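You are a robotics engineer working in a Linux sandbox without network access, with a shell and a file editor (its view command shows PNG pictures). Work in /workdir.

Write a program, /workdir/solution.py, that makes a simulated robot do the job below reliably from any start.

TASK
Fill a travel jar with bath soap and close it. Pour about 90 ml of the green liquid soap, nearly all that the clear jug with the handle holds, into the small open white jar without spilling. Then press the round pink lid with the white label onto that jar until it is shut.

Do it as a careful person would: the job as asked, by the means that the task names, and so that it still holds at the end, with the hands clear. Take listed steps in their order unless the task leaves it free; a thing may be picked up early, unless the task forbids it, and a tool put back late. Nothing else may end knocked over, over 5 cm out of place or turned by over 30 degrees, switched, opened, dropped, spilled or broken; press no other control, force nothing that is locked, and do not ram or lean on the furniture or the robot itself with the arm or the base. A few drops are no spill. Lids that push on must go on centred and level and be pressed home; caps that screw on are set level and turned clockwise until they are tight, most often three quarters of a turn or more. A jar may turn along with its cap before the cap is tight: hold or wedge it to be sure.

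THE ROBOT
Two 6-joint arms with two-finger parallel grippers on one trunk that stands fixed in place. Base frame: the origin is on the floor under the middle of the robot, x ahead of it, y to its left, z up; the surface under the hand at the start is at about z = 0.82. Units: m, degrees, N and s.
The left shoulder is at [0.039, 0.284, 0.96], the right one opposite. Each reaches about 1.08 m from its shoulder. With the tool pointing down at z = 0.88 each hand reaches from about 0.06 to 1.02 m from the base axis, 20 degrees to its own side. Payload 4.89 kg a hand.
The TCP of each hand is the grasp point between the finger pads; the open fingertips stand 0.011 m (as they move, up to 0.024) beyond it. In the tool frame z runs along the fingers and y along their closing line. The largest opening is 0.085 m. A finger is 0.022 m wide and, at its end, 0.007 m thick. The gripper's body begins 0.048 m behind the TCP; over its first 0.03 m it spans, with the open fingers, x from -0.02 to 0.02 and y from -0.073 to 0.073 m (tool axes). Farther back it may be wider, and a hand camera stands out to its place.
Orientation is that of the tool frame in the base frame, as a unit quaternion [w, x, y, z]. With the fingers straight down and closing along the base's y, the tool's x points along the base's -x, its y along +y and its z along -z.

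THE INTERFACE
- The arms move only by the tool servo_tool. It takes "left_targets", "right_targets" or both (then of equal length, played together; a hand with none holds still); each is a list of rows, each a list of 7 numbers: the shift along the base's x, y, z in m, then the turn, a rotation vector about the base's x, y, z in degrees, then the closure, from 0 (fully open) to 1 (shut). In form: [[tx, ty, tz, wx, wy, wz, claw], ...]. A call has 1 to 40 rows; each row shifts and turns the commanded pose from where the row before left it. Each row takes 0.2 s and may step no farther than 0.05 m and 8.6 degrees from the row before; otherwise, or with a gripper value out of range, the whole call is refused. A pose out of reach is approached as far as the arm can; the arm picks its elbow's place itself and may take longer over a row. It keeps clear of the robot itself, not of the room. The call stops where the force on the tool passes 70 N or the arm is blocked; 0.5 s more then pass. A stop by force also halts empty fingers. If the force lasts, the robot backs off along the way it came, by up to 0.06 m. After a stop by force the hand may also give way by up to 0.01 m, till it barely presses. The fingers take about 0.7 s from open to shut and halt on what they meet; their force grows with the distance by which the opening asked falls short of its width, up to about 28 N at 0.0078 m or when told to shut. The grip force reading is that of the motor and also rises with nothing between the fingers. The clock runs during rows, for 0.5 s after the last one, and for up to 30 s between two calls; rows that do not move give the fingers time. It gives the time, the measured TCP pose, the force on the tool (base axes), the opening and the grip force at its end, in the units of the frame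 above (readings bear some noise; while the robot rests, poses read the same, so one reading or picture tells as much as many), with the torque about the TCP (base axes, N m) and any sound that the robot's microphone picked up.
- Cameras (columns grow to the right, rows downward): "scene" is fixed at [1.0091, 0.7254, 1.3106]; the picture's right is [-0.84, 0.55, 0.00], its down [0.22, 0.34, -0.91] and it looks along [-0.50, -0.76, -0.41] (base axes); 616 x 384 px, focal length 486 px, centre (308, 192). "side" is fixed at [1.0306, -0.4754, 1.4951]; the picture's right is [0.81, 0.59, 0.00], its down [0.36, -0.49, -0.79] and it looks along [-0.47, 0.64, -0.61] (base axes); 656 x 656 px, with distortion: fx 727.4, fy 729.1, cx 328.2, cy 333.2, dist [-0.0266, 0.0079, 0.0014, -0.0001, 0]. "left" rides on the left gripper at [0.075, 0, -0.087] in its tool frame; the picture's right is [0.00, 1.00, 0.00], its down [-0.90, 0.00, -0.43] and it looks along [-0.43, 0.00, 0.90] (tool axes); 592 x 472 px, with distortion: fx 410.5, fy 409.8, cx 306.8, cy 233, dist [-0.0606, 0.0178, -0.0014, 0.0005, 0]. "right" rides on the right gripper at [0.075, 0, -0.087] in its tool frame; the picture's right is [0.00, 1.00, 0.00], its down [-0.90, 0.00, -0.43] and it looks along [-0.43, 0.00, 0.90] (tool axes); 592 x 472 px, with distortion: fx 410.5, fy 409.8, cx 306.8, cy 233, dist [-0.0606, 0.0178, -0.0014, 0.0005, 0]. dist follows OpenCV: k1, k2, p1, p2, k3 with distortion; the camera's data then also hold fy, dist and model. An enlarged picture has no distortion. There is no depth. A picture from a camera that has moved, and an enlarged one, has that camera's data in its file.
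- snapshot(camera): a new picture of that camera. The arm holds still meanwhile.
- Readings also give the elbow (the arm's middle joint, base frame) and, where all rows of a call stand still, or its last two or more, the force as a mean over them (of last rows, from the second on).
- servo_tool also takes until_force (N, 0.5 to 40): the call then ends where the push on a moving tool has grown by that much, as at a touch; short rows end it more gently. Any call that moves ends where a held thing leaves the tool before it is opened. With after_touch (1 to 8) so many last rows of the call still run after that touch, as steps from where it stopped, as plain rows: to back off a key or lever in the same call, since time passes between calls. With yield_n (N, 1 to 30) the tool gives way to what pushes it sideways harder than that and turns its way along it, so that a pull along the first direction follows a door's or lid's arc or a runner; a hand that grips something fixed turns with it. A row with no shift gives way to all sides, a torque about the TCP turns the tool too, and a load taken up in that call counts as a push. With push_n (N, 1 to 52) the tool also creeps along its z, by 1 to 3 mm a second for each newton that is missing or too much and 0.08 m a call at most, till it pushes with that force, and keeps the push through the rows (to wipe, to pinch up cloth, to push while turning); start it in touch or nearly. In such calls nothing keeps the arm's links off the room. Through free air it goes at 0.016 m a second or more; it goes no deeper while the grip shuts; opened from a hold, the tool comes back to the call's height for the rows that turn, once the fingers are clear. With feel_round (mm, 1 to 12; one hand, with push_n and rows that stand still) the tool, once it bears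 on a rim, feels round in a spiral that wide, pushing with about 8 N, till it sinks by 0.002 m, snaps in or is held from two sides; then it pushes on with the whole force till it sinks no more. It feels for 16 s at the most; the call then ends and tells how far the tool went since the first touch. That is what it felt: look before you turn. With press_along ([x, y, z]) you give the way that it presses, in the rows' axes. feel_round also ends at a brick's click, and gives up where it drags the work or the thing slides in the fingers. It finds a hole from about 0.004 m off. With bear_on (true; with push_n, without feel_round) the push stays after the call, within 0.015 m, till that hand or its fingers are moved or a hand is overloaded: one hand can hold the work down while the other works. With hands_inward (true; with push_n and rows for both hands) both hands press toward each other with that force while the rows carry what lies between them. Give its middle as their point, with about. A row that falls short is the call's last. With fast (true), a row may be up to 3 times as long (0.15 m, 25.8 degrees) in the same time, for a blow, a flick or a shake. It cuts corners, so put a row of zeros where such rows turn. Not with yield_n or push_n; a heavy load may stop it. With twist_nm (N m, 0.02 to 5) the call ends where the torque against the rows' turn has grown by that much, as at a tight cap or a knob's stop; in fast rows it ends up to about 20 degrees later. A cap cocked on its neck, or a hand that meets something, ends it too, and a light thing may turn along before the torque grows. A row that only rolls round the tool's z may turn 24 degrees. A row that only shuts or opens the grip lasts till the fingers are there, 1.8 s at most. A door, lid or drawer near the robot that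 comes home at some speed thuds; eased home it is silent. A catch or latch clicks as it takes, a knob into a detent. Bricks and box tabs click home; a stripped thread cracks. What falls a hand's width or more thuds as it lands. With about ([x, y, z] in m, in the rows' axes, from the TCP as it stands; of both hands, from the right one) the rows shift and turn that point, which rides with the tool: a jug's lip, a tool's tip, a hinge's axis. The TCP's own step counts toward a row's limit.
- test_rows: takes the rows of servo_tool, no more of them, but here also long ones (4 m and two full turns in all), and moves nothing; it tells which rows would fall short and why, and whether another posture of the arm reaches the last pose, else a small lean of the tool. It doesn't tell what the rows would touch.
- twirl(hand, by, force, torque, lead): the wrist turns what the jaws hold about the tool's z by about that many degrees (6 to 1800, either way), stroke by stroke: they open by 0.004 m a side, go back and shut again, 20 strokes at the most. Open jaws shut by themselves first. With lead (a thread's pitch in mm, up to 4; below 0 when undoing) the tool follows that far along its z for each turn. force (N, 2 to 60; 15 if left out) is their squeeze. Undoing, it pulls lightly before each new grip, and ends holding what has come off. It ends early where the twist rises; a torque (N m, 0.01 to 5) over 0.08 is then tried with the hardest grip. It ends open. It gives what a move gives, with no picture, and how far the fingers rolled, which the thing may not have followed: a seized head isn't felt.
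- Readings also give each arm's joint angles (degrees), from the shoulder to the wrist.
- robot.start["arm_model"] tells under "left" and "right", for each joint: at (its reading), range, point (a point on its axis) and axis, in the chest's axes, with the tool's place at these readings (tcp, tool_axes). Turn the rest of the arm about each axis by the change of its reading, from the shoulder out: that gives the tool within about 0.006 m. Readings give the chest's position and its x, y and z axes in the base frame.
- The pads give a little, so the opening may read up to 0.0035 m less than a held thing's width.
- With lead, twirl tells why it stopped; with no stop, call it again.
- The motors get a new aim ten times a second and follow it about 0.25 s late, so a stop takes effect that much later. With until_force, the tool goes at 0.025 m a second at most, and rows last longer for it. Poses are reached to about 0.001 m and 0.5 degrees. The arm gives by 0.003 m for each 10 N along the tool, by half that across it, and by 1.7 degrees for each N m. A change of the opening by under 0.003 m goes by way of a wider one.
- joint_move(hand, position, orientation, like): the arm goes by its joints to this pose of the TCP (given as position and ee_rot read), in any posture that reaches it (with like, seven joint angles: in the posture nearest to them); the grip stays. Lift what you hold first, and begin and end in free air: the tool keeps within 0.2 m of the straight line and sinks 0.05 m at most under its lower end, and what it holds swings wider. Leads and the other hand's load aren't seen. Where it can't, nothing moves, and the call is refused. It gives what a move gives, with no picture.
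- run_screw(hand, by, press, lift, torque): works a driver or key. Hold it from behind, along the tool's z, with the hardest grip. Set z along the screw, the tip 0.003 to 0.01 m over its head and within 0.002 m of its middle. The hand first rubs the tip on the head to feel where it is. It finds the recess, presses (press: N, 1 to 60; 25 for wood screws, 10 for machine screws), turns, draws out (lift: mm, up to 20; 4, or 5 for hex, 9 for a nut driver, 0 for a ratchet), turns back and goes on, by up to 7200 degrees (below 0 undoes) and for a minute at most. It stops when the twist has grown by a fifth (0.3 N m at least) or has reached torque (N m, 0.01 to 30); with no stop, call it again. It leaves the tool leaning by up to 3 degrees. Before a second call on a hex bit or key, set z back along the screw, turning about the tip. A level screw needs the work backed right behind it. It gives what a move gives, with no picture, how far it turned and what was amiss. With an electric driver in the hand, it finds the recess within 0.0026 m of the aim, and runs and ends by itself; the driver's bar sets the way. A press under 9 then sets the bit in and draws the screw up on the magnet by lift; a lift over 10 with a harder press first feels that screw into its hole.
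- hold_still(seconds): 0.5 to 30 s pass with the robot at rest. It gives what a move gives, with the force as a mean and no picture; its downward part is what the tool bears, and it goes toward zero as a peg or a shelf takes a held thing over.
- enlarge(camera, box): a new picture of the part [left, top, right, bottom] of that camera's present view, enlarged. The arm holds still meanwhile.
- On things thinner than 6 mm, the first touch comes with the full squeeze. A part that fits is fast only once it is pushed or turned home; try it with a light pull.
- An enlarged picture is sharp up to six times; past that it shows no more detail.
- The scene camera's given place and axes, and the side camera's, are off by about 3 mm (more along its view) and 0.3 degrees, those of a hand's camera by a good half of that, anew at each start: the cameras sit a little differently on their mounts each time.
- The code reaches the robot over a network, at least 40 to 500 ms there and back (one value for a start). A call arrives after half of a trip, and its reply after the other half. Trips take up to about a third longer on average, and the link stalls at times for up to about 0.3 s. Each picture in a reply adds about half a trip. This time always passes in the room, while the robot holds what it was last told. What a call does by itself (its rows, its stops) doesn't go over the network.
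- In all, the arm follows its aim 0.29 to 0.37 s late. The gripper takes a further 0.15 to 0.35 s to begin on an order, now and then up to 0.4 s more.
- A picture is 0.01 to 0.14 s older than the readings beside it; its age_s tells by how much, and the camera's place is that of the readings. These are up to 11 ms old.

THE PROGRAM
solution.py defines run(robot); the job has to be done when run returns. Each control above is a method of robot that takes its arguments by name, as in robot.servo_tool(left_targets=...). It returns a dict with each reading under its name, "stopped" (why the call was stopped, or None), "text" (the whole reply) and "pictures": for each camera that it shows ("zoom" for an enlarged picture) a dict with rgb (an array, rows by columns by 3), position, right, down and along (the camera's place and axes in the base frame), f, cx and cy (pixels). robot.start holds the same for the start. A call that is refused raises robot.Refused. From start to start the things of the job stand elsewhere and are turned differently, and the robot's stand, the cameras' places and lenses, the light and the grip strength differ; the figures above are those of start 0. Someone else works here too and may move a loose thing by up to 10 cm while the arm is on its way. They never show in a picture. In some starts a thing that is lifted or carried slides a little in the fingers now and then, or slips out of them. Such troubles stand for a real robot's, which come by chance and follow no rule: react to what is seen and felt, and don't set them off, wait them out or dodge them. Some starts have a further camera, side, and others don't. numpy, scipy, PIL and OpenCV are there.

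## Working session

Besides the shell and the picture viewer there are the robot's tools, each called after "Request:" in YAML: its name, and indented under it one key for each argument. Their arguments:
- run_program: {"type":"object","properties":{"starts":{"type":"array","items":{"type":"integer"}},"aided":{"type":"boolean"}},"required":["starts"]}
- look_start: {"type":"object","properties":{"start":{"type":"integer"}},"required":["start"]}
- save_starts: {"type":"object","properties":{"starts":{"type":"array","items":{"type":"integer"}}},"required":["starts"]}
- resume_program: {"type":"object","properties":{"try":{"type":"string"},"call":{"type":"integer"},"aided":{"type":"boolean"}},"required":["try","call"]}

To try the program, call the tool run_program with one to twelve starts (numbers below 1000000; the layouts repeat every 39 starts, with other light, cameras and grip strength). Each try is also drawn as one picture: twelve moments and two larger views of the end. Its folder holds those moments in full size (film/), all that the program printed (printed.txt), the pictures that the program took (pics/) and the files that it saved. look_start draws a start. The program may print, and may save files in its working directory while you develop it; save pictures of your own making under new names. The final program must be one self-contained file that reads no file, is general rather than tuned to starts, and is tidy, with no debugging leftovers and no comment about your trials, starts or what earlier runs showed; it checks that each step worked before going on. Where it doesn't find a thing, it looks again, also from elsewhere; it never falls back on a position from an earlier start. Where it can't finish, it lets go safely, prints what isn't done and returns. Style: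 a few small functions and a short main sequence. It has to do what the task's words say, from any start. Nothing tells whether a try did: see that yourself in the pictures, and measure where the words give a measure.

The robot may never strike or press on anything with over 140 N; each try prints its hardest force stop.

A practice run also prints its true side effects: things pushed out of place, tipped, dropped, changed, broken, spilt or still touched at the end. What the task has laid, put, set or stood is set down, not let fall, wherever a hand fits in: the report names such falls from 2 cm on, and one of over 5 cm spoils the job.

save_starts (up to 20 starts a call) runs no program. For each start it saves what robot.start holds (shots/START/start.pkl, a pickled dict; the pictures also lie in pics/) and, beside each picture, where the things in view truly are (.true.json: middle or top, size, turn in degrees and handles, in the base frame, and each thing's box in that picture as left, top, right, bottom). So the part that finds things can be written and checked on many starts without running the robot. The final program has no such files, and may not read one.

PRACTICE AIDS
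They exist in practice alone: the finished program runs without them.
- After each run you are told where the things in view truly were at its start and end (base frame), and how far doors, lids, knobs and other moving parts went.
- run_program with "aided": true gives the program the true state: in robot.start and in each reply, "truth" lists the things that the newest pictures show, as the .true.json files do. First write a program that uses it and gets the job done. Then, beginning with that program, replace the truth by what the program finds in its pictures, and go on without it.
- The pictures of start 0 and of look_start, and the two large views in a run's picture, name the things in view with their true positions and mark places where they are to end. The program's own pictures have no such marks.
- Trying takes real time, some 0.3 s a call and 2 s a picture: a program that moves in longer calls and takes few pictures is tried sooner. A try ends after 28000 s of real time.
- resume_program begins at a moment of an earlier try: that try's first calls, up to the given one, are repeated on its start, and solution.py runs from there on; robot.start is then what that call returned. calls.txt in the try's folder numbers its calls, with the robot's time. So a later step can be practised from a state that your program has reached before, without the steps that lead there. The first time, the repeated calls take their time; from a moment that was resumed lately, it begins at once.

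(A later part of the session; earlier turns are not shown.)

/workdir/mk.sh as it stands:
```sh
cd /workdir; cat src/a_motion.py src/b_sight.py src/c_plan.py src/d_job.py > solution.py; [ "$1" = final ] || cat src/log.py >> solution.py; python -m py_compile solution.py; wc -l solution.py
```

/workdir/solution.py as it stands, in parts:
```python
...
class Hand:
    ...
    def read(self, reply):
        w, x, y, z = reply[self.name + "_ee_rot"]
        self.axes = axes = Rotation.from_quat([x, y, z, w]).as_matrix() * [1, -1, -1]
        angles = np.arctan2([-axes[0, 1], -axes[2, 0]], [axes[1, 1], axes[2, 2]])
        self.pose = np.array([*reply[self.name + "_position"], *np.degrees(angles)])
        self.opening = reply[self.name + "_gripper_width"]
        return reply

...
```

```bash
cd /workdir && cat src/c_plan.py src/d_job.py
```

```text
# ---------------------------------------------------------------- planning

Plan = namedtuple("Plan", "hand watcher held heading lookout")


def lifted(jug, heading):
    """The jug's pose over its place, turned for pouring and clear of what stands on the counter."""
    return pose_with(BELLY, jug[:3] + 0.17 * UP, heading, -CARRY_TILT)


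def pouring(jar, heading, tilt):
    """The jug's pose with its wall clear of the jar's rim and, once soap may flow, its lip over the jar's middle."""
    tilts = READY_TILT, FLOW_TILT, 86
    lip = [np.interp(tilt, tilts, [-0.045, 0.004, 0.004]), 0, JAR_HEIGHT + np.interp(tilt, tilts, [0.09, 0.033, 0.02])]
    return pose_with(LIP, jar[:3] + turn(heading) @ lip, heading, -tilt)


def arm_balls(hand, pose):
    """Balls that stand for the hand, the wrist and the forearm: their middles and radii."""
    on_hand = point_of(pose, [0 * UP, CAMERA, 0.08 * UP, 0.16 * UP, TOOL * UP])
    on_arm = np.linspace(hand.forearm_end(pose), hand.shoulder + 0.25 * UP, 8)[:5]
    return np.vstack([on_hand, on_arm]), np.array([0.04, 0.03, 0.07, 0.05] + [0.07] * 6)


def arms_apart(hand, pose, other, other_pose):
    (a, a_radii), (b, b_radii) = arm_balls(hand, pose), arm_balls(other, other_pose)
    return (np.linalg.norm(a[:, None] - b, axis=2) - a_radii[:, None] - b_radii).min() > 0.04


def aim(hand, watcher, held, heading, jar):
    """A plan to pour from the far side of the jar, watched from the side by the other hand, or None."""
    poses = [holding(held, pouring(jar, heading, tilt)) for tilt in (READY_TILT, FLOW_TILT, LAST_TILT)]
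    if hand.reaches(*poses):
        for aside, distance, slant in itertools.product((10, 25, 40), (0.42, 0.5, 0.58), (52, 60)):
            lookout = view_pose(raised(jar, JAR_HEIGHT), distance, heading - hand.side * (90 - aside), slant)
            if watcher.reaches(lookout) and all(arms_apart(hand, pose, watcher, lookout) for pose in poses):
                return Plan(hand, watcher, held, heading, lookout)
    return None


def plan_pour(hands, jug, jar):
    """Choose the hand, the slant of its grip and the side to pour from, so that all of the way is in reach."""
    for askew, slant, (hand, watcher) in itertools.product((0, 15), (15, 8, 0), (hands, hands[::-1])):
        held, heading = pose_with(HANDLE, 0.02 * UP, 0, -slant), 180 + hand.side * (90 + askew)
        grasp, carried = holding(held, jug), holding(held, lifted(jug, heading))
        if hand.reaches(grasp, backed_off(grasp, 0.09), *hand.path(raised(grasp, 0.06), carried, point_of(held, BELLY))):
            plan = aim(hand, watcher, held, heading, jar)
            if plan:
                return plan
    return None


def room_beside(jug, points):
    """How far the nearest of the points keeps off the jug and its handle."""
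    return min(min(apart(point, jug) - 0.052, apart(point, point_of(jug, HANDLE_LINE[-1])) - 0.008) for point in points)


def top_grip(hand, thing, pose, jug):
    """The pose in which the hand holds the lid or the jar from above, turned so as to reach it and keep off the jug."""
    def merit(grip):
        corners = [1.3 * CAMERA, [-0.068, 0, 0], *itertools.product((0, -0.04), (0.07, -0.07), [0])]
        room = room_beside(jug, point_of(grip, corners))
        return room > 0.008, hand.reaches(grip, over(grip, HIGH)), min(room, 0.025)

    yaws = 180, 150, 210, 120, 240, 90, 270, 60, 300
    return max((np.array([*pose[:2], COUNTER + thing.grip_height, yaw, 0]) for yaw in yaws), key=merit)


def hand_for(hands, jug, *places):
    """The nearer of the hands that reach all these places from above, or None."""
    able = (hand for hand in hands if hand.reaches(*(over(top_grip(hand, LID, place, jug), HIGH) for place in places)))
    return min(able, key=lambda hand: apart(hand.shoulder, places[0]), default=None)


def plan_flip(hands, lid, jar, jug):
    """A hand, a flat grip on the upturned lid and the pose that then stands it on edge, leaning over; or None."""
    middle = [-0.006, 0, -0.012]
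    for hand, askew in itertools.product(hands[::-1], (0, 15)):
        bearing = 180 - hand.side * (90 + askew)
        grasp = pose_with(middle, [*lid[:2], COUNTER + 0.007], bearing - 180, -63)
        on_edge = pose_with(middle, [*lid[:2], COUNTER + LID_R], bearing, 42)
        lane = np.linspace(grasp, backed_off(grasp, 0.35))
        if (room_beside(jug, lane) > 0.1 and min(apart(point, jar) for point in lane) > 0.12
                and hand.reaches(grasp, raised(on_edge, 0.1)) and hand.forearm_end(grasp)[2] > COUNTER + 0.09):
            return hand, grasp, on_edge
    return None

# ---------------------------------------------------------------- finding and handling things

def search(hands, *things):
    """Look over the counter from one vantage after another; gives the things' poses, and None for any not found."""
    found = dict.fromkeys(things)
    for y, lean in ((-0.2, -6), (0.25, -6), (-0.05, 8), (0.15, 8), (0.4, 0), (-0.3, 0)):
        hand, other = hands if y > 0 else hands[::-1]
        other.park()
        hand.move(pose_with(CAMERA, [0.58, y, COUNTER + 0.52], 180, lean))
        hand.look()
        found = {thing: spot(hand, thing) if pose is None else pose for thing, pose in found.items()}
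        hand.park()
        if all(pose is not None for pose in found.values()):
            break
    return list(found.values())


def find(hands, *things):
    poses = search(hands, *things)
    for thing, pose in zip(things, poses):
        if pose is None:
            raise Trouble(f"the {thing.name} is nowhere to be seen")
    return poses


def approach(hand, thing, pose, go_to):
    """Go up to the thing and look again, until it is where it was last seen; gives its pose."""
    for _ in range(3):
        go_to(pose)
        hand.look()
        expected, pose = pose, spot(hand, thing)
        if pose is None:
            break
        if apart(pose, expected) < 0.02:
            return pose
    raise Trouble(f"the {thing.name} is no longer where it was")


def travel(hand, goal, jug):
    """Bring the upright hand to a low goal: straight, so that nothing could fall far, or else over the jug."""
    if hand.pose[2] > COUNTER + LOW + 0.04 or room_beside(jug, np.linspace(hand.pose, goal)) < 0.07:
        hand.move(raised(hand.pose, max(0, COUNTER + HIGH - hand.pose[2])))
        hand.move(raised(goal, HIGH - LOW))
    hand.move(goal, speed=0.15)


def close_in(hand, thing, pose, jug):
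    """Look at the lid or the jar from just above, and search for it if need be; gives its pose, with the hand's yaw."""
    for _ in range(3):
        travel(hand, over(top_grip(hand, thing, pose, jug), LOW), jug)
        pose = np.array([*pose[:2], COUNTER, hand.pose[3], 0])
        seen, quality = fit(hand.look(), thing.match, pose, [0.009, 0.009, 0.008, 0, 0])
        if quality > 0.2 and apart(seen, pose) < 0.008:
            return seen
        pose = approach(hand, thing, pose, lambda pose: hand.move(over(top_grip(hand, thing, pose, jug), HIGH)))
    raise Trouble(f"the {thing.name} is not to be seen from close by")


def let_go(hand):
    hand.grip(0.0 if hand.opening > 0.06 else 0.4)
    hand.follow([backed_off(hand.pose, 0.07)], speed=0.1)


def set_down(hand, rest):
    """Lower the hand until what it holds stands on the counter, let go and draw back."""
    hand.follow([raised(rest, -0.015)], speed=0.015, until_force=4)
    let_go(hand)


def pick_up(hand, thing, pose, jug):
    """Lift the lid or the jar from above."""
    hand.closure = 0.0
    grasp = close_in(hand, thing, pose, jug)
    grasp[2] = COUNTER + thing.grip_height
    hand.move(raised(grasp, 0.03), speed=0.1)
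    hand.move(grasp, speed=0.025, until_force=10)
    hand.grip(1.0)
    if abs(hand.opening - thing.width) > 0.004:
        raise Trouble(f"the {thing.name} is not between the fingers")
    hand.taken_at.setdefault(thing, grasp)
    hand.move(raised(grasp, LOW - thing.grip_height), speed=0.1)


def put_at(hand, rest, jug):
    travel(hand, over(rest, LOW), jug)
    hand.move(raised(rest, 0.02), speed=0.1)
    set_down(hand, raised(rest, COUNTER + LID.grip_height - rest[2]))


def bring_in_reach(hands, thing, pose, jug, suits):
    """Move the lid or the jar to a bare place on the counter that suits the next step; gives its new pose."""
    hand = hand_for(hands, jug, pose) or hands[1]
    hand.move(pose_with(CAMERA, [0.52, 0, COUNTER + 0.5], 180, 0))
    for place in bare_places(hand.look()):
        if apart(place, jug) > 0.14 and hand_for([hand], jug, pose, place) and suits(place):
            pick_up(hand, thing, pose, jug)
            put_at(hand, top_grip(hand, thing, place, jug), jug)
            hand.park()
            return place
    raise Trouble(f"the {thing.name} is out of reach")


# ---------------------------------------------------------------- pouring

def find_handle(hands, jug):
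    """The jug's pose with the bearing of its handle, as seen from straight above."""
    hand = min(hands, key=lambda hand: apart(hand.shoulder, jug))
    jug = approach(hand, JUG, jug, lambda jug: hand.move(
        max((view_pose(jug, 0.4, 180 + hand.side * swivel, 0) for swivel in (0, 45, 90, 120)), key=hand.reaches)))
    view = hand.zoom(raised(jug, JUG_HEIGHT), 0.11)
    hand.park()
    rough = max((jug + [0, 0, 0, yaw, 0] for yaw in range(0, 360, 2)), key=lambda jug: handle_match(view, jug))
    jug, quality = fit(view, handle_match, rough, [0, 0, 0, 3, 0])
    if quality < 0.3:
        raise Trouble("the jug's handle is not to be seen")
    return jug


def take_jug(hand, held, jug):
    """Shut the fingertips within the handle's loop, so that its top is pinched behind them and cannot slide out."""
    hand.closure = 0.4
    hand.move(backed_off(holding(held, jug), 0.09))
    seen, quality = fit(hand.look(), standing_jug_match, jug, [0.015, 0.015, 0, 0, 0])
    if quality < 0.4 or apart(seen, jug) > 0.01:
        raise Trouble("the jug is no longer where it was")
    for inward in (0, 0.003, 0.006):
        if inward:
            hand.grip(0.4)
        hand.move(holding(held + [inward, 0, 0, 0, 0], jug), speed=0.025, until_force=6)
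        hand.grip(1.0)
        if EMPTY < hand.opening < LINKED:
            return
    raise Trouble("the fingertips do not meet in the jug's handle")


def carry(hand, held, jug):
    hand.move(holding(held, jug), point_of(held, BELLY), speed=0.1, spin=30)


def check_hold(hand):
    if not EMPTY < hand.opening < LINKED:
        raise Trouble("the jug has slipped in the fingers")


def take_places(plan, jar):
    """Bring the jug over the jar and the other hand to where it sees both."""
    plan = aim(*plan[:4], jar)
    if not plan:
        raise Trouble("the jar is out of reach")
    plan.watcher.park()
    carry(plan.hand, plan.held, pouring(jar, plan.heading, READY_TILT))
    check_hold(plan.hand)
    plan.watcher.move(plan.lookout)


def held_now(hand, held, view):
    """The jug's pose in the hand: as it was, unless the other hand's picture plainly shows that it has slid."""
    if hand.opening < EMPTY:
        raise Trouble("the jug has slipped out of the fingers")
    play = [0.008, 0.004, 0.008, 0, 14] if hand.opening < LINKED else [0.025, 0.004, 0.03, 0, 35]
    _, as_it_was = fit(view.ride_with(hand), jug_match, held, [0.003, 0.004, 0.003, 0, 1.5], HANDLE)
    slid, quality = fit(view, jug_match, held, play, HANDLE)
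    return slid if quality > as_it_was + 0.06 else held


def pour(plan, jar, poured):
    """Tilt the jug by ever smaller steps, until the soap in the jar and that on its way make up the amount."""
    (hand, watcher, held, heading, _), tilt = plan, READY_TILT
    try:
        while tilt < LAST_TILT:
            view = watcher.zoom(jar[:3] + turn(heading) @ [0.06, 0, 0.1], 0.12)
            if tilt <= FLOW_TILT and not poured and jar_match(view, jar) < 0.02:
                raise Trouble("the jar is no longer under the jug")
            before, poured = poured, soap_in(view, jar, hand.side)
            missing = WANTED_ML - poured - np.clip(poured - before, 2, 16)
            if missing <= 0:
                break
            held = held_now(hand, held, view)
            tilt += 8 if tilt < FLOW_TILT else np.clip(missing / 16, 0.3, 2.5)
            hand.move(holding(held, pouring(jar, heading, tilt)), speed=0.05, spin=10)
    finally:
        for back in (min(tilt, FLOW_TILT), READY_TILT):
            hand.move(holding(held, pouring(jar, heading, back)), point_of(held, LIP), speed=0.05, spin=15)


def fill_up(plan, jar):
    """Pour, and top up if need be, until a close look shows the amount in the jar."""
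    jar = approach(plan.watcher, JAR, jar, lambda jar: take_places(plan, jar))
    for _ in range(4):
        poured = soap_in(plan.watcher.zoom(raised(jar, JAR_HEIGHT), 0.05), jar, plan.hand.side)
        if poured > WANTED_ML - TOLERANCE_ML:
            print(f"The jar holds about {poured:.0f} ml.")
            return
        pour(plan, jar, poured)
    raise Trouble("too little soap has come into the jar")


def fill_jar(hands):
    """Pour the soap into the jar and put the jug back; gives the jug's pose."""
    jug, jar = find(hands, JUG, JAR)
    jug = find_handle(hands, jug)
    if not plan_pour(hands, jug, jar):
        jar = bring_in_reach(hands, JAR, jar, jug, lambda to: apart(to, jug) > 0.21 and plan_pour(hands, jug, to))
    hand, watcher, held, heading, _ = plan = plan_pour(hands, jug, jar)
    take_jug(hand, held, jug)
    home = hand.taken_at.setdefault(JUG, jug)
    way_back = [raised(home, 0.06), raised(home, 0.025)]
    try:
        carry(hand, held, raised(jug, 0.06))
        check_hold(hand)
        way_back.insert(0, lifted(home, heading))
        carry(hand, held, lifted(jug, heading))
        check_hold(hand)
        fill_up(plan, jar)
    finally:
        watcher.park()
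        if hand.opening > EMPTY:
            for pose in way_back:
                carry(hand, held, pose)
            set_down(hand, holding(held, home))
    return home


# ---------------------------------------------------------------- shutting

def seat_lid(hand, jar):
    """Press the lid onto the jar, centred and level as the last look shows the two, and let go of it."""
    lid = np.array([0, 0, -LID.grip_height, 0, 0])
    lid, quality = fit(hand.view.ride_with(hand), lid_match, lid, [0.012, 0.006, 0.012, 0, 20])
    if quality < 0.5 or abs(lid[4]) > 12:
        raise Trouble("the lid sits askew in the fingers")
    shut = holding(lid, raised(jar, SHUT_HEIGHT - LID_HEIGHT))
    hand.move(raised(shut, 0.022), speed=0.05)
    hand.move(raised(shut, 0.012), speed=0.03)
    hand.follow([raised(shut, -0.02)], speed=0.006, until_force=22)
    hand.grip(0.0)


def press_lid(hand, jar):
    """Press on the lid's middle with the shut fingers; tells whether it then sits low and level on the jar."""
    touch = np.array([*jar[:2], COUNTER + SHUT_HEIGHT + FINGERTIP, jar[3], 0])
    hand.move(raised(touch, 0.02), speed=0.05)
    hand.grip(1.0)
    hand.follow([raised(touch, -0.015)], speed=0.008, until_force=22)
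    proud = hand.pose[2] - touch[2]
    hand.closure = 0.0
    hand.move(raised(touch, 0.07), speed=0.08)
    jar, quality = fit(hand.look(), shut_jar_match, jar, [0.008, 0.008, 0.008, 0, 12], SHUT_HEIGHT * UP)
    return abs(proud) < 0.002 and quality > 0.5 and abs(jar[4]) < 3


def refit_lid(hands, jug):
    """Press the lid that lies on the jar; if it does not go home, lay it on the counter again."""
    jar, = find(hands, SHUT_JAR)
    hand = hand_for(hands, jug, jar) or hands[1]
    if not press_lid(hand, close_in(hand, SHUT_JAR, jar, jug)):
        bring_in_reach(hands, LID_ON_JAR, jar, jug, lambda place: hand_for(hands, jug, place, jar))
        raise Trouble("the lid had to come off again")


def turn_lid_over(hands, jar, jug):
    """Take the upturned lid from the side, roll it past upright and let it tip over from its edge; gives its pose."""
    lid, = find(hands, UPTURNED_LID)
    if not plan_flip(hands, lid, jar, jug):
        lid = bring_in_reach(hands, UPTURNED_LID, lid, jug, lambda place: plan_flip(hands, place, jar, jug))
    hand, grasp, on_edge = plan_flip(hands, lid, jar, jug)
    hand.move(raised(grasp, HIGH))
    hand.move(raised(grasp, 0.03))
    hand.move(grasp, speed=0.025, until_force=10)
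    hand.grip(1.0)
    for pose in (raised(grasp, 0.06), raised(on_edge, 0.03)):
        hand.move(pose, speed=0.1)
    set_down(hand, on_edge)
    hand.park()
    return find(hands, LID)[0]


def shut_jar(hands, jug):
    lid, jar = search(hands, LID, FULL_JAR)
    if jar is None:
        return refit_lid(hands, jug)
    if lid is None:
        lid = turn_lid_over(hands, jar, jug)
    if not hand_for(hands, jug, lid, jar):
        lid = bring_in_reach(hands, LID, lid, jug, lambda place: hand_for(hands, jug, place, jar))
    hand = hand_for(hands, jug, lid, jar)
    pick_up(hand, LID, lid, jug)
    try:
        jar = close_in(hand, FULL_JAR, jar, jug)
        seat_lid(hand, jar)
    finally:
        if hand.closure and hand.opening > 0.065:
            put_at(hand, top_grip(hand, LID, lid, jug), jug)
    if not press_lid(hand, jar):
        raise Trouble("the lid is not home on the jar")


def put_jar_back(hands, hand, jug):
    pick_up(hand, SHUT_JAR, *find(hands, SHUT_JAR), jug)
    put_at(hand, hand.taken_at[JAR], jug)
    close_in(hand, SHUT_JAR, hand.taken_at[JAR], jug)


# ---------------------------------------------------------------- the job

def attempt(step, hands, *arguments):
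    """Do the step, anew if it goes wrong; whatever comes of it, the hands let go and draw clear."""
    for tries_left in reversed(range(9)):
        try:
            return step(hands, *arguments)
        except (Trouble, hands[0].robot.Refused) as trouble:
            if not tries_left:
                raise
            print(f"Trying again, as {trouble}.")
        finally:
            for hand in hands:
                if hand.closure == 1.0:
                    let_go(hand)
                hand.park()
                hand.closure = 0.0


def run(robot):
    hands = Hand(robot, "left"), Hand(robot, "right")
    undone = "The jar is neither filled nor shut"
    try:
        jug = attempt(fill_jar, hands)
        undone = "The jar is filled but not shut"
        attempt(shut_jar, hands, jug)
        undone = "The jar is filled and shut, but not back in its place"
        for hand in hands:
            if JAR in hand.taken_at:
                attempt(put_jar_back, hands, hand, jug)
        print("The jar is filled and shut.")
    except (Trouble, robot.Refused) as trouble:
        print(f"{undone}: {trouble}.")
```

```bash
cd /workdir && cat src/log.py sm.py ed.py lg.sh; ls
```

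```text
# ================= development logging
import json as _json, time as _time, sys as _sys
np.set_printoptions(precision=4, suppress=True, linewidth=200)
TRUTH = {}
_LOG = open('log.txt', 'w')
def _log(*a): print(*a, file=_LOG, flush=True)
def _stack(k=2):
    f = _sys._getframe(k); st = []
    while f and f.f_code.co_name not in ('run', 'attempt'):
        if f.f_code.co_name not in ('play', '<lambda>', 'wrapped'): st.append(f.f_code.co_name)
        f = f.f_back
    return '<'.join(st[:3])
class _Logged:
    def __init__(s, robot):
        s._r = robot; s.start = robot.start; s.Refused = robot.Refused; s.n = 0; s.last = robot.start; s.pics = []
        s.note(robot.start, 'start')
    def note(s, r, name):
        for t in r.get('truth') or []: TRUTH[t['name']] = t
        keep = {k: TRUTH.get(k) for k in ('water jug', 'face cream jar', 'lid')}
        for cam in r['pictures']:
            s.pics.append(dict(n=s.n, cam=cam, truth=keep, fresh=[t['name'] for t in r.get('truth') or []], tag=name,
                               pos=list(map(float, r['pictures'][cam]['position'])),
                               hands={h: [s.last[h + '_position'], s.last[h + '_ee_rot'], s.last[h + '_gripper_width']] for h in ('left', 'right')}))
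            _json.dump(s.pics, open('piclog.json', 'w'))
    def __getattr__(s, name):
        def call(**kw):
            r = getattr(s._r, name)(**kw); s.n += 1
            if 'time_s' in r: s.last = r
            st = _stack(); s.note(r, st)
            h = 'left' if 'left_targets' in kw else 'right' if 'right_targets' in kw else kw.get('camera', '')
            line = f'#{s.n} {h[:1]} {st}'
            if 'time_s' in r and h:
                extra = [l[:100] for l in r['text'].split('\n') if not l.startswith(('left_', 'right_', 'chest', 'time_s', 'left joints', 'right joints'))]
                line += f" t={r['time_s']} p={r[h+'_position']} w={r[h+'_gripper_width']} F={r[h+'_wrist_force']} q={[round(q) for q in r[h+'_joint angles'][3:]]} {extra or ''}"
            for t in r.get('truth') or []:
                if t['name'] in ('water jug', 'face cream jar', 'lid'):
                    key = (t['centre'], t['yaw'], t['tilt'])
                    if s.__dict__.get(t['name']) != key:
                        s.__dict__[t['name']] = key; line += f" | {t['name'][-3:]} {key}"
            _log(line)
            return r
        return call
def _trace(name, extra=None):
    inner = globals()[name]
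    def wrapped(*a, **k):
        t = _time.process_time(); r = inner(*a, **k)
        _log('   ', name, extra(r, *a) if extra else r, f'({_time.process_time() - t:.1f}s)')
        return r
    globals()[name] = wrapped
def _held(r, hand, held, view):
    out = f"{r is not held} held {((point_of(r, HANDLE) - 0.02 * UP) * 1e3).round(1)} {r[4]:.1f} w={hand.opening}"
    j = TRUTH.get('water jug')
    if j:
        lean = -j['tilt'] - hand.pose[4]
        T = pose_with([.019, 0, .0627], (np.array(j['centre']) - hand.pose[:3]) @ hand.axes, 0, lean)
        out += f" true {((point_of(T, HANDLE) - 0.02 * UP) * 1e3).round(1)} {lean:.1f} tilt {j['tilt']}"
    return out
_trace('fit', lambda r, v, m, *a: f'{m.__name__} {r[0]} q={r[1]:.2f}')
_trace('spot', lambda r, h, t: f'{t.name} {r}')
_trace('soap_in', lambda r, v, j, s: f'{r:.1f} rim={jar_match(v, j):.2f}')
_trace('held_now', _held)
_run = run
def run(robot):
    t = _time.process_time()
    _run(_Logged(robot))
    _log('cpu', _time.process_time() - t)
import sys,glob,re
for f in sorted(glob.glob(f'runs/{sys.argv[1]}_*/log.txt')):
    L=open(f).read(); so=re.findall(r'soap_in (\S+) rim=(\S+)',L)
    lid=re.findall(r'lid \((\[.*?\]), \S+, (\d+)\)',L)
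    print(f[5:-8],'soap',' '.join(f'{float(a):.0f}' for a,b in so),'rim',[b for a,b in so[1:3]],'grips',re.findall(r'grip<take_jug.*? w=(\S+)',L),'snap',L.count('heard: snap'),'thud',L.count('thud'),'lid',lid[-1] if lid else None)
    for l in re.findall(r'held_now (True.*?) \(',L): print('    ',re.sub(' +',' ',l))
def sub(name,old,new,count=1):
    p=f'/workdir/src/{name}.py'; s=open(p).read()
    assert s.count(old)>=1 and (count!=1 or s.count(old)==1),(name,s.count(old),old[:60])
    open(p,'w').write(s.replace(old,new))
def between(name,a,b,new):
    p=f'/workdir/src/{name}.py'; s=open(p).read(); i=s.index(a); j=s.index(b,i+1) if b else len(s)
    open(p,'w').write(s[:i]+new+s[j:])
# lg.sh run pattern
grep -E "$2" runs/$1/log.txt | grep -vE '^#[0-9]+ . (look|zoom)<[^|]*$' | sed -E 's/q=\[[^]]*\]//; s/follow<//; s/stopped in row/row/; s/the force on the tool changed[^]]*/touch/; s/ \([0-9.]+s\)//' | tr -s ' ' | cut -c1-${3:-200}
__pycache__
base.py
dev.py
ds.py
e1.py
ed.py
ev.py
ev3.py
kin.py
lg.sh
mk.sh
mkt.sh
mont.py
old
p1.py
p2.py
pics
runs
shots
sm.py
solution.py
src
start0
t1.py
t10.py
t11.py
t12.py
t13.py
t14.py
t15.py
t16.py
t17.py
t18.py
t2.py
t3.py
t4.py
t5.py
t6.py
t7.py
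t8.py
t9.py
tab.py
x1.py
x2.py
x3.py
```

Request:
run_program:
  starts: [5,0,8,23,53,57,2,21]
  aided: true

```text
start 5: the program ran to its end; ended at 140 s after 92 calls; force stops 0; side effects: none; picture: runs/019_start5/film.png
truly, at the start (base frame, m): water jug middle [0.623, 0.114, 0.883], turned -165.0 degrees; face cream jar middle [0.788, 0.013, 0.845], turned 2.0 degrees; lid middle [0.7, -0.18, 0.825], turned 0.0 degrees
truly, at the end (base frame, m): water jug middle [0.621, 0.113, 0.883], turned -165.0 degrees; face cream jar middle [0.789, 0.014, 0.845], turned 1.0 degrees; hand towel middle [0.33, -0.666, 1.06], its own corners [[0.519, -0.655, 0.871], [0.143, -0.661, 0.874], [0.145, -0.685, 0.902], [0.504, -0.682, 0.905]], 5% lying open
truly, parts that move: hair dryer switch slides from 0 (shut) to 12 (open) mm: -0 at the start, -0 to -0 on the way, -0 at the end; curling iron clamp turns from 0 (shut) to 18 (open) degrees: -0 at the start, -0 to -0 on the way, -0 at the end; jewelry cleaner start key slides from 0 (shut) to 2 (open) mm: -0 at the start, -0 to -0 on the way, -0 at the end; makeup drawer slides from 0 (shut) to 370 (open) mm: 0 at the start, 0 to 0 on the way, 0 at the end; jewelry cleaner lid turns from 0 (shut) to 105 (open) degrees: -0 at the start, -0 to -0 on the way, -0 at the end; curling iron switch slides from 0 (shut) to 12 (open) mm: 0 at the start, 0 to 0 on the way, 0 at the end; hair drawer slides from 0 (shut) to 370 (open) mm: 0 at the start, 0 to 0 on the way, 0 at the end; hand soap pump slides from 0 (shut) to 12 (open) mm: -0 at the start, -0 to -0 on the way, -0 at the end
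The jar holds about 93 ml.
The jar is filled and shut.

start 0: the program ran to its end; ended at 202 s after 111 calls; force stops 0; side effects: none; picture: runs/019_start0/film.png
truly, at the start (base frame, m): water jug middle [0.726, 0.288, 0.883], turned -114.0 degrees; face cream jar middle [0.748, -0.034, 0.845], turned -166.0 degrees; lid middle [0.75, -0.18, 0.825], turned 0.0 degrees; jewelry cleaner start key middle [0.99, -0.208, 0.87], slid to -0.0 (shut 0.0, open 0.002); gold ring middle [0.94, -0.13, 0.823], turned 0.0 degrees
truly, at the end (base frame, m): water jug middle [0.728, 0.287, 0.883], turned -114.0 degrees; face cream jar middle [0.748, -0.034, 0.845], turned -166.0 degrees; hand towel middle [0.38, -0.666, 1.06], its own corners [[0.569, -0.655, 0.871], [0.193, -0.661, 0.874], [0.195, -0.685, 0.902], [0.554, -0.682, 0.905]], 5% lying open
truly, parts that move: jewelry cleaner start key slides from 0 (shut) to 2 (open) mm: -0 at the start, -0 to -0 on the way, -0 at the end; hair dryer switch slides from 0 (shut) to 12 (open) mm: -0 at the start, -0 to -0 on the way, -0 at the end; makeup drawer slides from 0 (shut) to 370 (open) mm: 0 at the start, 0 to 0 on the way, 0 at the end; curling iron clamp turns from 0 (shut) to 18 (open) degrees: -0 at the start, -0 to -0 on the way, -0 at the end; washcloth drawer slides from 0 (shut) to 370 (open) mm: -0 at the start, -0 to -0 on the way, -0 at the end; jewelry cleaner lid turns from 0 (shut) to 105 (open) degrees: -0 at the start, -0 to -0 on the way, -0 at the end; hair drawer slides from 0 (shut) to 370 (open) mm: 0 at the start, 0 to 0 on the way, 0 at the end; curling iron switch slides from 0 (shut) to 12 (open) mm: 0 at the start, 0 to 0 on the way, 0 at the end
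Trying again, as the jug has slipped in the fingers.
The jar holds about 89 ml.
The jar is filled and shut.

start 8: the program ran to its end; ended at 211 s after 129 calls; force stops 0; side effects: none; picture: runs/019_start8/film.png
truly, at the start (base frame, m): water jug middle [0.714, 0.28, 0.883], turned 77.0 degrees; face cream jar middle [0.873, -0.228, 0.845], turned 73.0 degrees; hand towel middle [0.38, -0.616, 1.06], its own corners [[0.569, -0.605, 0.871], [0.193, -0.611, 0.874], [0.195, -0.635, 0.902], [0.554, -0.632, 0.905]], 5% lying open; sink stopper middle [0.92, 0.265, 0.835], turned 0.0 degrees; lid middle [0.75, -0.13, 0.825], turned 0.0 degrees; sponge middle [0.95, 0.11, 0.836]
truly, at the end (base frame, m): water jug middle [0.714, 0.28, 0.883], turned 76.0 degrees; face cream jar middle [0.872, -0.229, 0.845], turned 73.0 degrees; hand towel middle [0.38, -0.616, 1.06], its own corners [[0.569, -0.605, 0.871], [0.193, -0.611, 0.874], [0.195, -0.635, 0.902], [0.554, -0.632, 0.905]], 5% lying open
truly, parts that move: hair dryer switch slides from 0 (shut) to 12 (open) mm: -0 at the start, -0 to -0 on the way, -0 at the end; jewelry cleaner start key slides from 0 (shut) to 2 (open) mm: -0 at the start, -0 to -0 on the way, -0 at the end; jewelry cleaner lid turns from 0 (shut) to 105 (open) degrees: -0 at the start, -0 to -0 on the way, -0 at the end; hair drawer slides from 0 (shut) to 370 (open) mm: 0 at the start, 0 to 0 on the way, 0 at the end; nail lamp tray slides from 0 (shut) to 105 (open) mm: 0 at the start, 0 to 0 on the way, 0 at the end; curling iron clamp turns from 0 (shut) to 18 (open) degrees: -0 at the start, -0 to -0 on the way, -0 at the end; curling iron switch slides from 0 (shut) to 12 (open) mm: 0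 at the start, 0 to 0 on the way, 0 at the end; makeup drawer slides from 0 (shut) to 370 (open) mm: 0 at the start, 0 to 0 on the way, 0 at the end
The jar holds about 92 ml.
The jar is filled and shut.

start 23: the program ran to its end; ended at 322 s after 187 calls; force stops 0; side effects: none; picture: runs/019_start23/film.png
truly, at the start (base frame, m): water jug middle [0.72, 0.24, 0.883], turned 0.0 degrees; face cream jar middle [0.6, 0.168, 0.845], turned 154.0 degrees; lid middle [0.65, -0.13, 0.825], turned 0.0 degrees
truly, at the end (base frame, m): water jug middle [0.719, 0.239, 0.883], turned 1.0 degrees; face cream jar middle [0.6, 0.169, 0.845], turned 154.0 degrees; hand towel middle [0.28, -0.616, 1.06], its own corners [[0.469, -0.605, 0.871], [0.093, -0.611, 0.874], [0.095, -0.635, 0.902], [0.454, -0.632, 0.905]], 5% lying open; lid middle [0.6, 0.169, 0.868], turned -176.0 degrees
truly, parts that move: jewelry cleaner start key slides from 0 (shut) to 2 (open) mm: -0 at the start, -0 to -0 on the way, -0 at the end; hair dryer switch slides from 0 (shut) to 12 (open) mm: -0 at the start, -0 to -0 on the way, -0 at the end; curling iron clamp turns from 0 (shut) to 18 (open) degrees: -0 at the start, -0 to -0 on the way, -0 at the end; curling iron switch slides from 0 (shut) to 12 (open) mm: 0 at the start, 0 to 0 on the way, 0 at the end; jewelry cleaner lid turns from 0 (shut) to 105 (open) degrees: -0 at the start, -0 to -0 on the way, -0 at the end; makeup drawer slides from 0 (shut) to 370 (open) mm: 0 at the start, 0 to 0 on the way, 0 at the end; hair drawer slides from 0 (shut) to 370 (open) mm: 0 at the start, 0 to 0 on the way, 0 at the end
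Trying again, as the jug has slipped in the fingers.
The jar holds about 92 ml.
Trying again, as the right hand was held up: stopped in row 8 (right hand): the held thing left the tool; the commanded pose is now the measured one.
Trying again, as the right hand was held up: stopped in row 11 (right hand): the held thing left the tool; the commanded pose is now the measured one.
Trying again, as the right hand was held up: stopped in row 4 (right hand): the held thing left the tool; the commanded pose is now the measured one.
The jar is filled and shut.

start 53: the program ran to its end; ended at 155 s after 88 calls; force stops 0; side effects: none; picture: runs/019_start53/film.png
truly, at the start (base frame, m): water jug middle [0.644, 0.207, 0.883], turned -150.0 degrees; face cream jar middle [0.742, -0.016, 0.845], turned -98.0 degrees; lid middle [0.7, -0.23, 0.825], turned 0.0 degrees; sink stopper middle [0.87, 0.165, 0.835], turned 0.0 degrees; hair dryer switch middle [0.933, 0.202, 0.865], slid to -0.0 (shut 0.0, open 0.012)
truly, at the end (base frame, m): water jug middle [0.643, 0.211, 0.883], turned -150.0 degrees; face cream jar middle [0.742, -0.016, 0.845], turned -98.0 degrees; hand towel middle [0.33, -0.716, 1.06], its own corners [[0.519, -0.705, 0.871], [0.143, -0.711, 0.874], [0.145, -0.735, 0.902], [0.504, -0.732, 0.905]], 5% lying open
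truly, parts that move: hair dryer switch slides from 0 (shut) to 12 (open) mm: -0 at the start, -0 to -0 on the way, -0 at the end; makeup drawer slides from 0 (shut) to 370 (open) mm: 0 at the start, 0 to 0 on the way, 0 at the end; curling iron clamp turns from 0 (shut) to 18 (open) degrees: -0 at the start, -0 to -0 on the way, -0 at the end; jewelry cleaner start key slides from 0 (shut) to 2 (open) mm: -0 at the start, -0 to -0 on the way, -0 at the end; jewelry cleaner lid turns from 0 (shut) to 105 (open) degrees: -0 at the start, -0 to -0 on the way, -0 at the end; curling iron switch slides from 0 (shut) to 12 (open) mm: 0 at the start, 0 to 0 on the way, 0 at the end; hair drawer slides from 0 (shut) to 370 (open) mm: 0 at the start, 0 to 0 on the way, 0 at the end
The jar holds about 89 ml.
The jar is filled and shut.

start 57: the program ran to its end; ended at 165 s after 86 calls; force stops 0; side effects: none; picture: runs/019_start57/film.png
truly, at the start (base frame, m): water jug middle [0.627, 0.179, 0.883], turned 50.0 degrees; face cream jar middle [0.643, -0.013, 0.845], turned -127.0 degrees; lid middle [0.65, -0.23, 0.825], turned 0.0 degrees; sink stopper middle [0.82, 0.165, 0.835], turned 0.0 degrees; hair dryer switch middle [0.883, 0.202, 0.865], slid to -0.0 (shut 0.0, open 0.012)
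truly, at the end (base frame, m): water jug middle [0.628, 0.18, 0.883], turned 49.0 degrees; face cream jar middle [0.642, -0.013, 0.845], turned -127.0 degrees; hand towel middle [0.28, -0.716, 1.06], its own corners [[0.469, -0.705, 0.871], [0.093, -0.711, 0.874], [0.095, -0.735, 0.902], [0.454, -0.732, 0.905]], 5% lying open
truly, parts that move: hair dryer switch slides from 0 (shut) to 12 (open) mm: -0 at the start, -0 to -0 on the way, -0 at the end; curling iron clamp turns from 0 (shut) to 18 (open) degrees: -0 at the start, -0 to -0 on the way, -0 at the end; makeup drawer slides from 0 (shut) to 370 (open) mm: 0 at the start, 0 to 0 on the way, 0 at the end; jewelry cleaner start key slides from 0 (shut) to 2 (open) mm: -0 at the start, -0 to -0 on the way, -0 at the end; jewelry cleaner lid turns from 0 (shut) to 105 (open) degrees: -0 at the start, -0 to -0 on the way, -0 at the end; hair drawer slides from 0 (shut) to 370 (open) mm: 0 at the start, 0 to 0 on the way, 0 at the end; curling iron switch slides from 0 (shut) to 12 (open) mm: 0 at the start, 0 to 0 on the way, 0 at the end
The jar holds about 89 ml.
The jar is filled and shut.

start 2: the program ran to its end; ended at 163 s after 87 calls; force stops 0; side effects: none; picture: runs/019_start2/film.png
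truly, at the start (base frame, m): water jug middle [0.69, -0.001, 0.883], turned 75.0 degrees; face cream jar middle [0.888, -0.263, 0.845], turned -89.0 degrees; hand towel middle [0.38, -0.666, 1.06], its own corners [[0.569, -0.655, 0.871], [0.193, -0.661, 0.874], [0.195, -0.685, 0.902], [0.554, -0.682, 0.905]], 5% lying open; lid middle [0.75, -0.18, 0.825], turned 0.0 degrees
truly, at the end (base frame, m): water jug middle [0.689, -0.003, 0.883], turned 75.0 degrees; face cream jar middle [0.888, -0.263, 0.845], turned -89.0 degrees; hand towel middle [0.38, -0.666, 1.06], its own corners [[0.569, -0.655, 0.871], [0.193, -0.661, 0.874], [0.195, -0.685, 0.902], [0.554, -0.682, 0.905]], 5% lying open
truly, parts that move: jewelry cleaner start key slides from 0 (shut) to 2 (open) mm: -0 at the start, -0 to -0 on the way, -0 at the end; curling iron clamp turns from 0 (shut) to 18 (open) degrees: -0 at the start, -0 to -0 on the way, -0 at the end; hair dryer switch slides from 0 (shut) to 12 (open) mm: -0 at the start, -0 to -0 on the way, -0 at the end; hair drawer slides from 0 (shut) to 370 (open) mm: 0 at the start, 0 to 0 on the way, 0 at the end; jewelry cleaner lid turns from 0 (shut) to 105 (open) degrees: -0 at the start, -0 to -0 on the way, -0 at the end; curling iron switch slides from 0 (shut) to 12 (open) mm: 0 at the start, 0 to 0 on the way, 0 at the end; nail lamp tray slides from 0 (shut) to 105 (open) mm: 0 at the start, 0 to 0 on the way, 0 at the end; hand soap pump slides from 0 (shut) to 12 (open) mm: -0 at the start, -0 to -0 on the way, -0 at the end
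The jar holds about 90 ml.
The jar is filled and shut.

start 21: the program ran to its end; ended at 172 s after 105 calls; force stops 0; side effects: none; picture: runs/019_start21/film.png
truly, at the start (base frame, m): water jug middle [0.687, -0.026, 0.883], turned 151.0 degrees; face cream jar middle [0.801, 0.106, 0.845], turned -92.0 degrees; lid middle [0.75, -0.18, 0.825], turned 0.0 degrees; powder brush middle [0.94, 0.5, 0.89], turned 0.0 degrees; sink stopper middle [0.92, 0.215, 0.835], turned 0.0 degrees
truly, at the end (base frame, m): water jug middle [0.688, -0.026, 0.883], turned 152.0 degrees; face cream jar middle [0.801, 0.106, 0.845], turned -92.0 degrees; hand towel middle [0.38, -0.666, 1.06], its own corners [[0.569, -0.655, 0.871], [0.193, -0.661, 0.874], [0.195, -0.685, 0.902], [0.554, -0.682, 0.905]], 5% lying open
truly, parts that move: jewelry cleaner start key slides from 0 (shut) to 2 (open) mm: -0 at the start, -0 to -0 on the way, -0 at the end; curling iron clamp turns from 0 (shut) to 18 (open) degrees: -0 at the start, -0 to -0 on the way, -0 at the end; jewelry cleaner lid turns from 0 (shut) to 105 (open) degrees: -0 at the start, -0 to -0 on the way, -0 at the end; hair drawer slides from 0 (shut) to 370 (open) mm: 0 at the start, 0 to 0 on the way, 0 at the end; hair dryer switch slides from 0 (shut) to 12 (open) mm: -0 at the start, -0 to -0 on the way, -0 at the end; curling iron switch slides from 0 (shut) to 12 (open) mm: 0 at the start, 0 to 0 on the way, 0 at the end; makeup drawer slides from 0 (shut) to 370 (open) mm: 0 at the start, 0 to 0 on the way, 0 at the end; washcloth drawer slides from 0 (shut) to 370 (open) mm: -0 at the start, -0 to -0 on the way, -0 at the end
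The jar holds about 92 ml.
The jar is filled and shut.
```

```bash
cd /workdir && cp -r src old/src_019 && python sm.py 019; sh lg.sh 019_start0 'carry|set_down|let_go|take_jug' 260 | head -30
```

```text
019_start0 soap 0 0 0 0 0 0 0 32 54 69 78 84 87 89 rim ['0.61', '0.64'] grips ['0.0057', '0.0055'] snap 1 thud 0 lid ('[0.748, -0.034, 0.868]', '0')
019_start2 soap 0 0 0 0 0 0 0 37 59 72 79 83 86 90 rim ['0.85', '0.89'] grips ['0.0054'] snap 1 thud 0 lid ('[0.888, -0.263, 0.868]', '0')
019_start21 soap 0 0 0 0 0 0 0 0 41 56 68 78 83 87 92 rim ['0.65', '0.61'] grips ['0.0056'] snap 1 thud 0 lid ('[0.801, 0.106, 0.868]', '0')
019_start23 soap 0 0 0 0 0 0 0 20 41 57 68 78 83 86 92 rim ['0.67', '0.63'] grips ['0.0055', '0.0056'] snap 1 thud 0 lid ('[0.6, 0.169, 0.868]', '0')
019_start5 soap 0 0 0 0 0 0 0 28 51 67 77 82 85 87 89 93 rim ['0.21', '0.22'] grips ['0.0057'] snap 1 thud 0 lid ('[0.789, 0.014, 0.868]', '0')
019_start53 soap 0 0 0 0 0 0 0 26 45 60 71 79 84 87 89 rim ['0.77', '0.76'] grips ['0.0062'] snap 1 thud 0 lid ('[0.742, -0.016, 0.868]', '0')
019_start57 soap 0 0 0 0 0 0 0 30 48 62 72 80 85 89 rim ['0.83', '0.76'] grips ['0.0055'] snap 1 thud 0 lid ('[0.642, -0.013, 0.868]', '0')
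019_start8 soap 0 0 0 0 0 0 0 23 41 57 69 77 82 85 89 92 rim ['0.83', '0.87'] grips ['0.0059'] snap 1 thud 0 lid ('[0.872, -0.229, 0.868]', '0')
#15 l move<take_jug t=27.4 p=[0.7882, 0.2582, 0.9915] w=0.0512 F=[0.1, -0.5, 0.0] 
#17 l move<take_jug t=32.3 p=[0.7678, 0.2689, 0.904] w=0.0512 F=[-0.8, -0.1, 0.5] 
#18 l grip<take_jug<fill_jar t=34.3 p=[0.7678, 0.2689, 0.9038] w=0.0057 F=[-0.4, 1.0, 0.1] | jug ([0.726, 0.287, 0.883], -114.0, 0)
#19 l move<carry t=35.9 p=[0.7668, 0.2679, 0.9647] w=0.0105 F=[-1.2, -0.3, -1.0] | jug ([0.729, 0.284, 0.929], -114.0, 11)
#20 l move<carry t=36.9 p=[0.7682, 0.2673, 0.964] w=0.0112 F=[-0.1, -0.5, -1.5] | jug ([0.731, 0.285, 0.928], -114.0, 11)
#21 l move<carry t=38.0 p=[0.7687, 0.269, 0.9286] w=0.0112 F=[0.1, 0.2, -1.9] | jug ([0.731, 0.286, 0.893], -114.0, 11)
#22 l set_down<fill_jar t=40.8 p=[0.7681, 0.2679, 0.9069] w=0.0062 F=[0.9, 0.0, -1.8] ['row 10 (left hand): touch] | jug ([0.727, 0.286, 0.884], -114.0, 0)
#23 l grip<let_go<set_down t=42.8 p=[0.7683, 0.2681, 0.9065] w=0.0508 F=[0.3, 0.6, -0.3] | jug ([0.728, 0.286, 0.883], -114.0, 0)
#24 l let_go<set_down t=44.3 p=[0.784, 0.261, 0.9744] w=0.0508 F=[-1.4, 0.1, -0.3] 
#40 l move<take_jug t=78.3 p=[0.7904, 0.2575, 0.9897] w=0.0514 F=[0.0, -0.1, 0.4] 
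#42 l move<take_jug t=83.1 p=[0.7711, 0.2667, 0.9034] w=0.0514 F=[0.1, -0.5, -0.5] 
#43 l grip<take_jug<fill_jar t=84.8 p=[0.7711, 0.2667, 0.9031] w=0.0055 F=[-0.7, -0.2, -0.4] | jug ([0.731, 0.285, 0.883], -114.0, 0)
#44 l move<carry t=86.5 p=[0.7698, 0.266, 0.9642] w=0.0055 F=[-0.3, -0.2, -2.1] | jug ([0.729, 0.284, 0.944], -114.0, 1)
#45 l move<carry t=91.0 p=[0.7119, 0.2593, 1.0504] w=0.0055 F=[0.3, -1.1, -0.9] | jug ([0.712, 0.28, 1.006], -180.0, 39)
#46 l move<carry t=95.3 p=[0.7492, -0.0894, 1.0289] w=0.0055 F=[-0.3, -0.7, -2.0] | jug ([0.75, -0.081, 0.981], -180.0, 55)
#78 l move<carry t=133.3 p=[0.7094, 0.2609, 1.0492] w=0.0055 F=[-1.1, -0.2, -0.7] | jug ([0.71, 0.282, 1.005], -180.0, 39)
#79 l move<carry t=137.7 p=[0.7684, 0.2675, 0.9651] w=0.0055 F=[-0.4, -0.1, -1.4] | jug ([0.728, 0.286, 0.945], -114.0, 1)
#80 l move<carry t=139.3 p=[0.7676, 0.2685, 0.9284] w=0.0055 F=[0.4, 0.1, -1.5] | jug ([0.727, 0.286, 0.908], -113.0, 0)
#81 l set_down<fill_jar t=142.3 p=[0.7682, 0.2684, 0.9033] w=0.0055 F=[0.6, 0.2, 0.5] ['row 12 (left hand): touch] | jug ([0.728, 0.287, 0.883], -114.0, 1)
#82 l grip<let_go<set_down t=144.0 p=[0.7677, 0.2676, 0.9034] w=0.0517 F=[-0.8, 0.1, 0.3] | jug ([0.728, 0.287, 0.883], -114.0, 0)
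#83 l let_go<set_down t=145.6 p=[0.7839, 0.261, 0.9708] w=0.0517 F=[0.3, 0.7, 0.5] 
```

View /workdir/runs/019_start23/film.png

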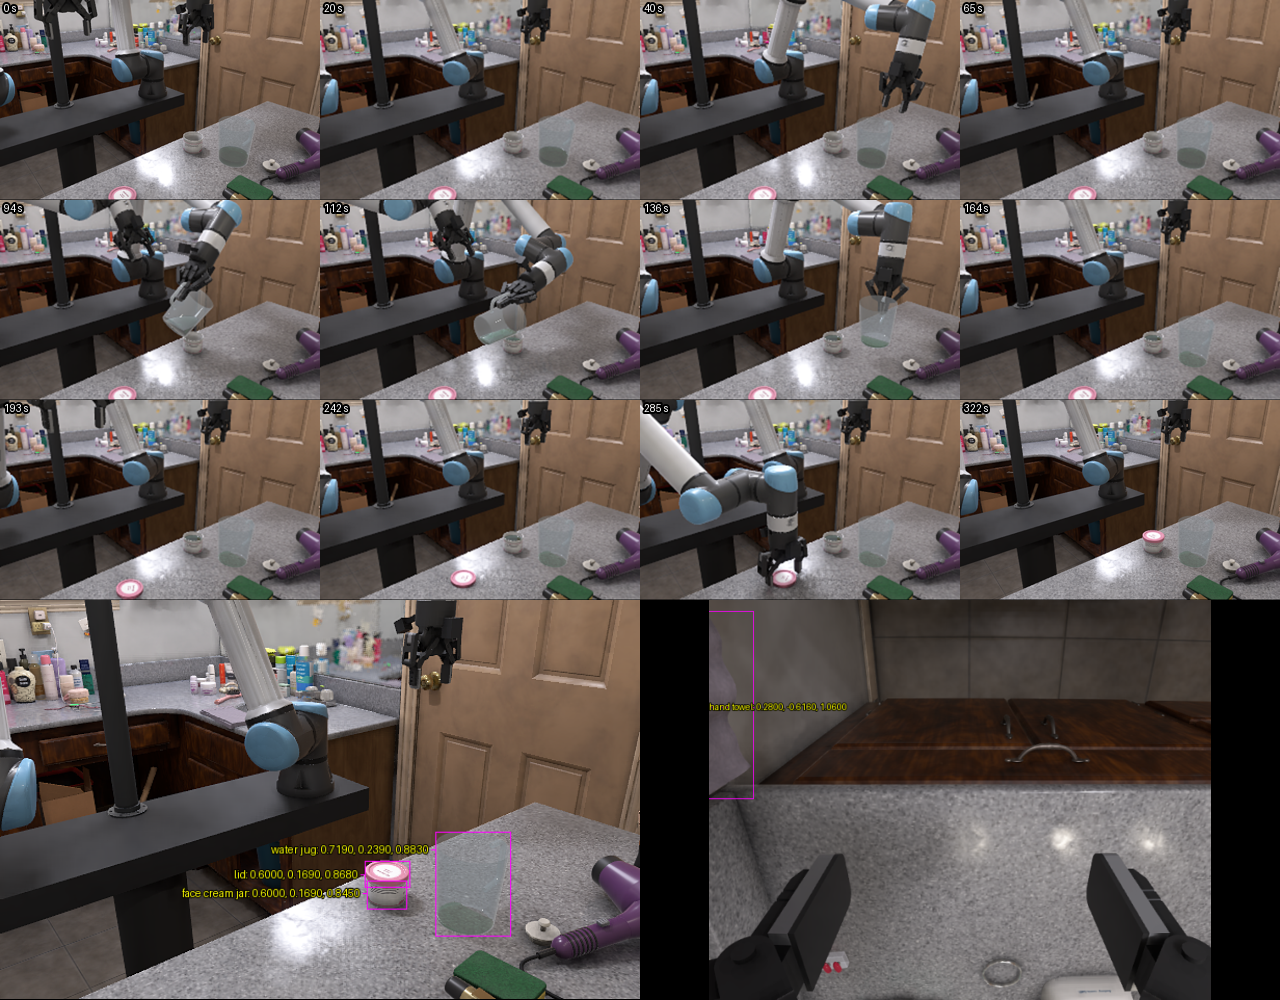

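```bash
cd /workdir && sh mk.sh final && cat > chk.py <<'E'
import ast,builtins,collections,sys
src=open('solution.py').read(); T=ast.parse(src)
loads=collections.Counter(n.id for n in ast.walk(T) if isinstance(n,ast.Name) and isinstance(n.ctx,ast.Load))
attrs=collections.Counter(n.attr for n in ast.walk(T) if isinstance(n,ast.Attribute) and isinstance(n.ctx,ast.Load))
top=set()
for n in T.body:
    if isinstance(n,(ast.FunctionDef,ast.ClassDef)): top.add(n.name)
    elif isinstance(n,ast.Assign): top|={m.id for t in n.targets for m in ast.walk(t) if isinstance(m,ast.Name)}
    elif isinstance(n,(ast.Import,ast.ImportFrom)): top|={a.asname or a.name for a in n.names}
print('unused top',[t for t in top if not loads[t]])
print('once top',[t for t in top if loads[t]==1 and t.isupper()])
for f in ast.walk(T):
    if isinstance(f,ast.ClassDef):
        print('unused methods',[m.name for m in f.body if isinstance(m,ast.FunctionDef) and not attrs[m.name] and m.name!='__init__'])
fs=[n for n in T.body if isinstance(n,ast.FunctionDef)]+[m for c in T.body if isinstance(c,ast.ClassDef) for m in c.body if isinstance(m,ast.FunctionDef)]
for f in fs:
    st={n.id for n in ast.walk(f) if isinstance(n,ast.Name) and isinstance(n.ctx,ast.Store)}|{n.arg for n in ast.walk(f) if isinstance(n,ast.arg)}|{n.name for n in ast.walk(f) if isinstance(n,(ast.FunctionDef,ast.ExceptHandler)) and n is not f and n.name}
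    ld={n.id for n in ast.walk(f) if isinstance(n,ast.Name) and isinstance(n.ctx,ast.Load)}
    if st-ld-{'_','self'}: print(f.name,'unused',st-ld-{'_','self'})
    un=ld-st-top-set(dir(builtins))
    if un: print(f.name,'UNDEFINED',un)
print(len(fs),'functions; longest',sorted(((f.end_lineno-f.lineno+1,f.name) for f in fs),reverse=True)[:5])
for i,l in enumerate(src.split('\n'),1):
    if len(l)>120: print(i,len(l),l)
E
python chk.py
```

```text
775 solution.py
unused top ['run']
once top ['CARRY_TILT', 'JAR_DEPTH', 'TOLERANCE_ML', 'JAR_R', 'WRIST_AHEAD', 'LID_ON_JAR', 'CAMERA_LEAN', 'LABEL_R', 'WRIST_ASIDE', 'REACH', 'SHOULDER', 'FINGERTIP']
unused methods []
unused methods []
unused methods []
83 functions; longest [(24, 'fill_jar'), (18, 'shut_jar'), (18, 'pour'), (15, 'turn_lid_over'), (15, 'take_jug')]
173 121         box = np.clip([u - half, v - half, u + half, v + half], [0, 0, 32, 32], [columns - 32, rows - 32, columns, rows])
262 122     return view.ridge(view.light, circle(jar, JAR_R, JAR_HEIGHT), [0.001, 0.0025]) * (1 - plainness(speckles).mean() ** 2)
319 131     best = optimize.differential_evolution(lambda step: -match(view, pose(step)), [(-1, 1)] * len(free), strategy="randtobest1bin",
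398 121         if hand.reaches(grasp, backed_off(grasp, 0.09), *hand.path(raised(grasp, 0.06), carried, point_of(held, BELLY))):
```

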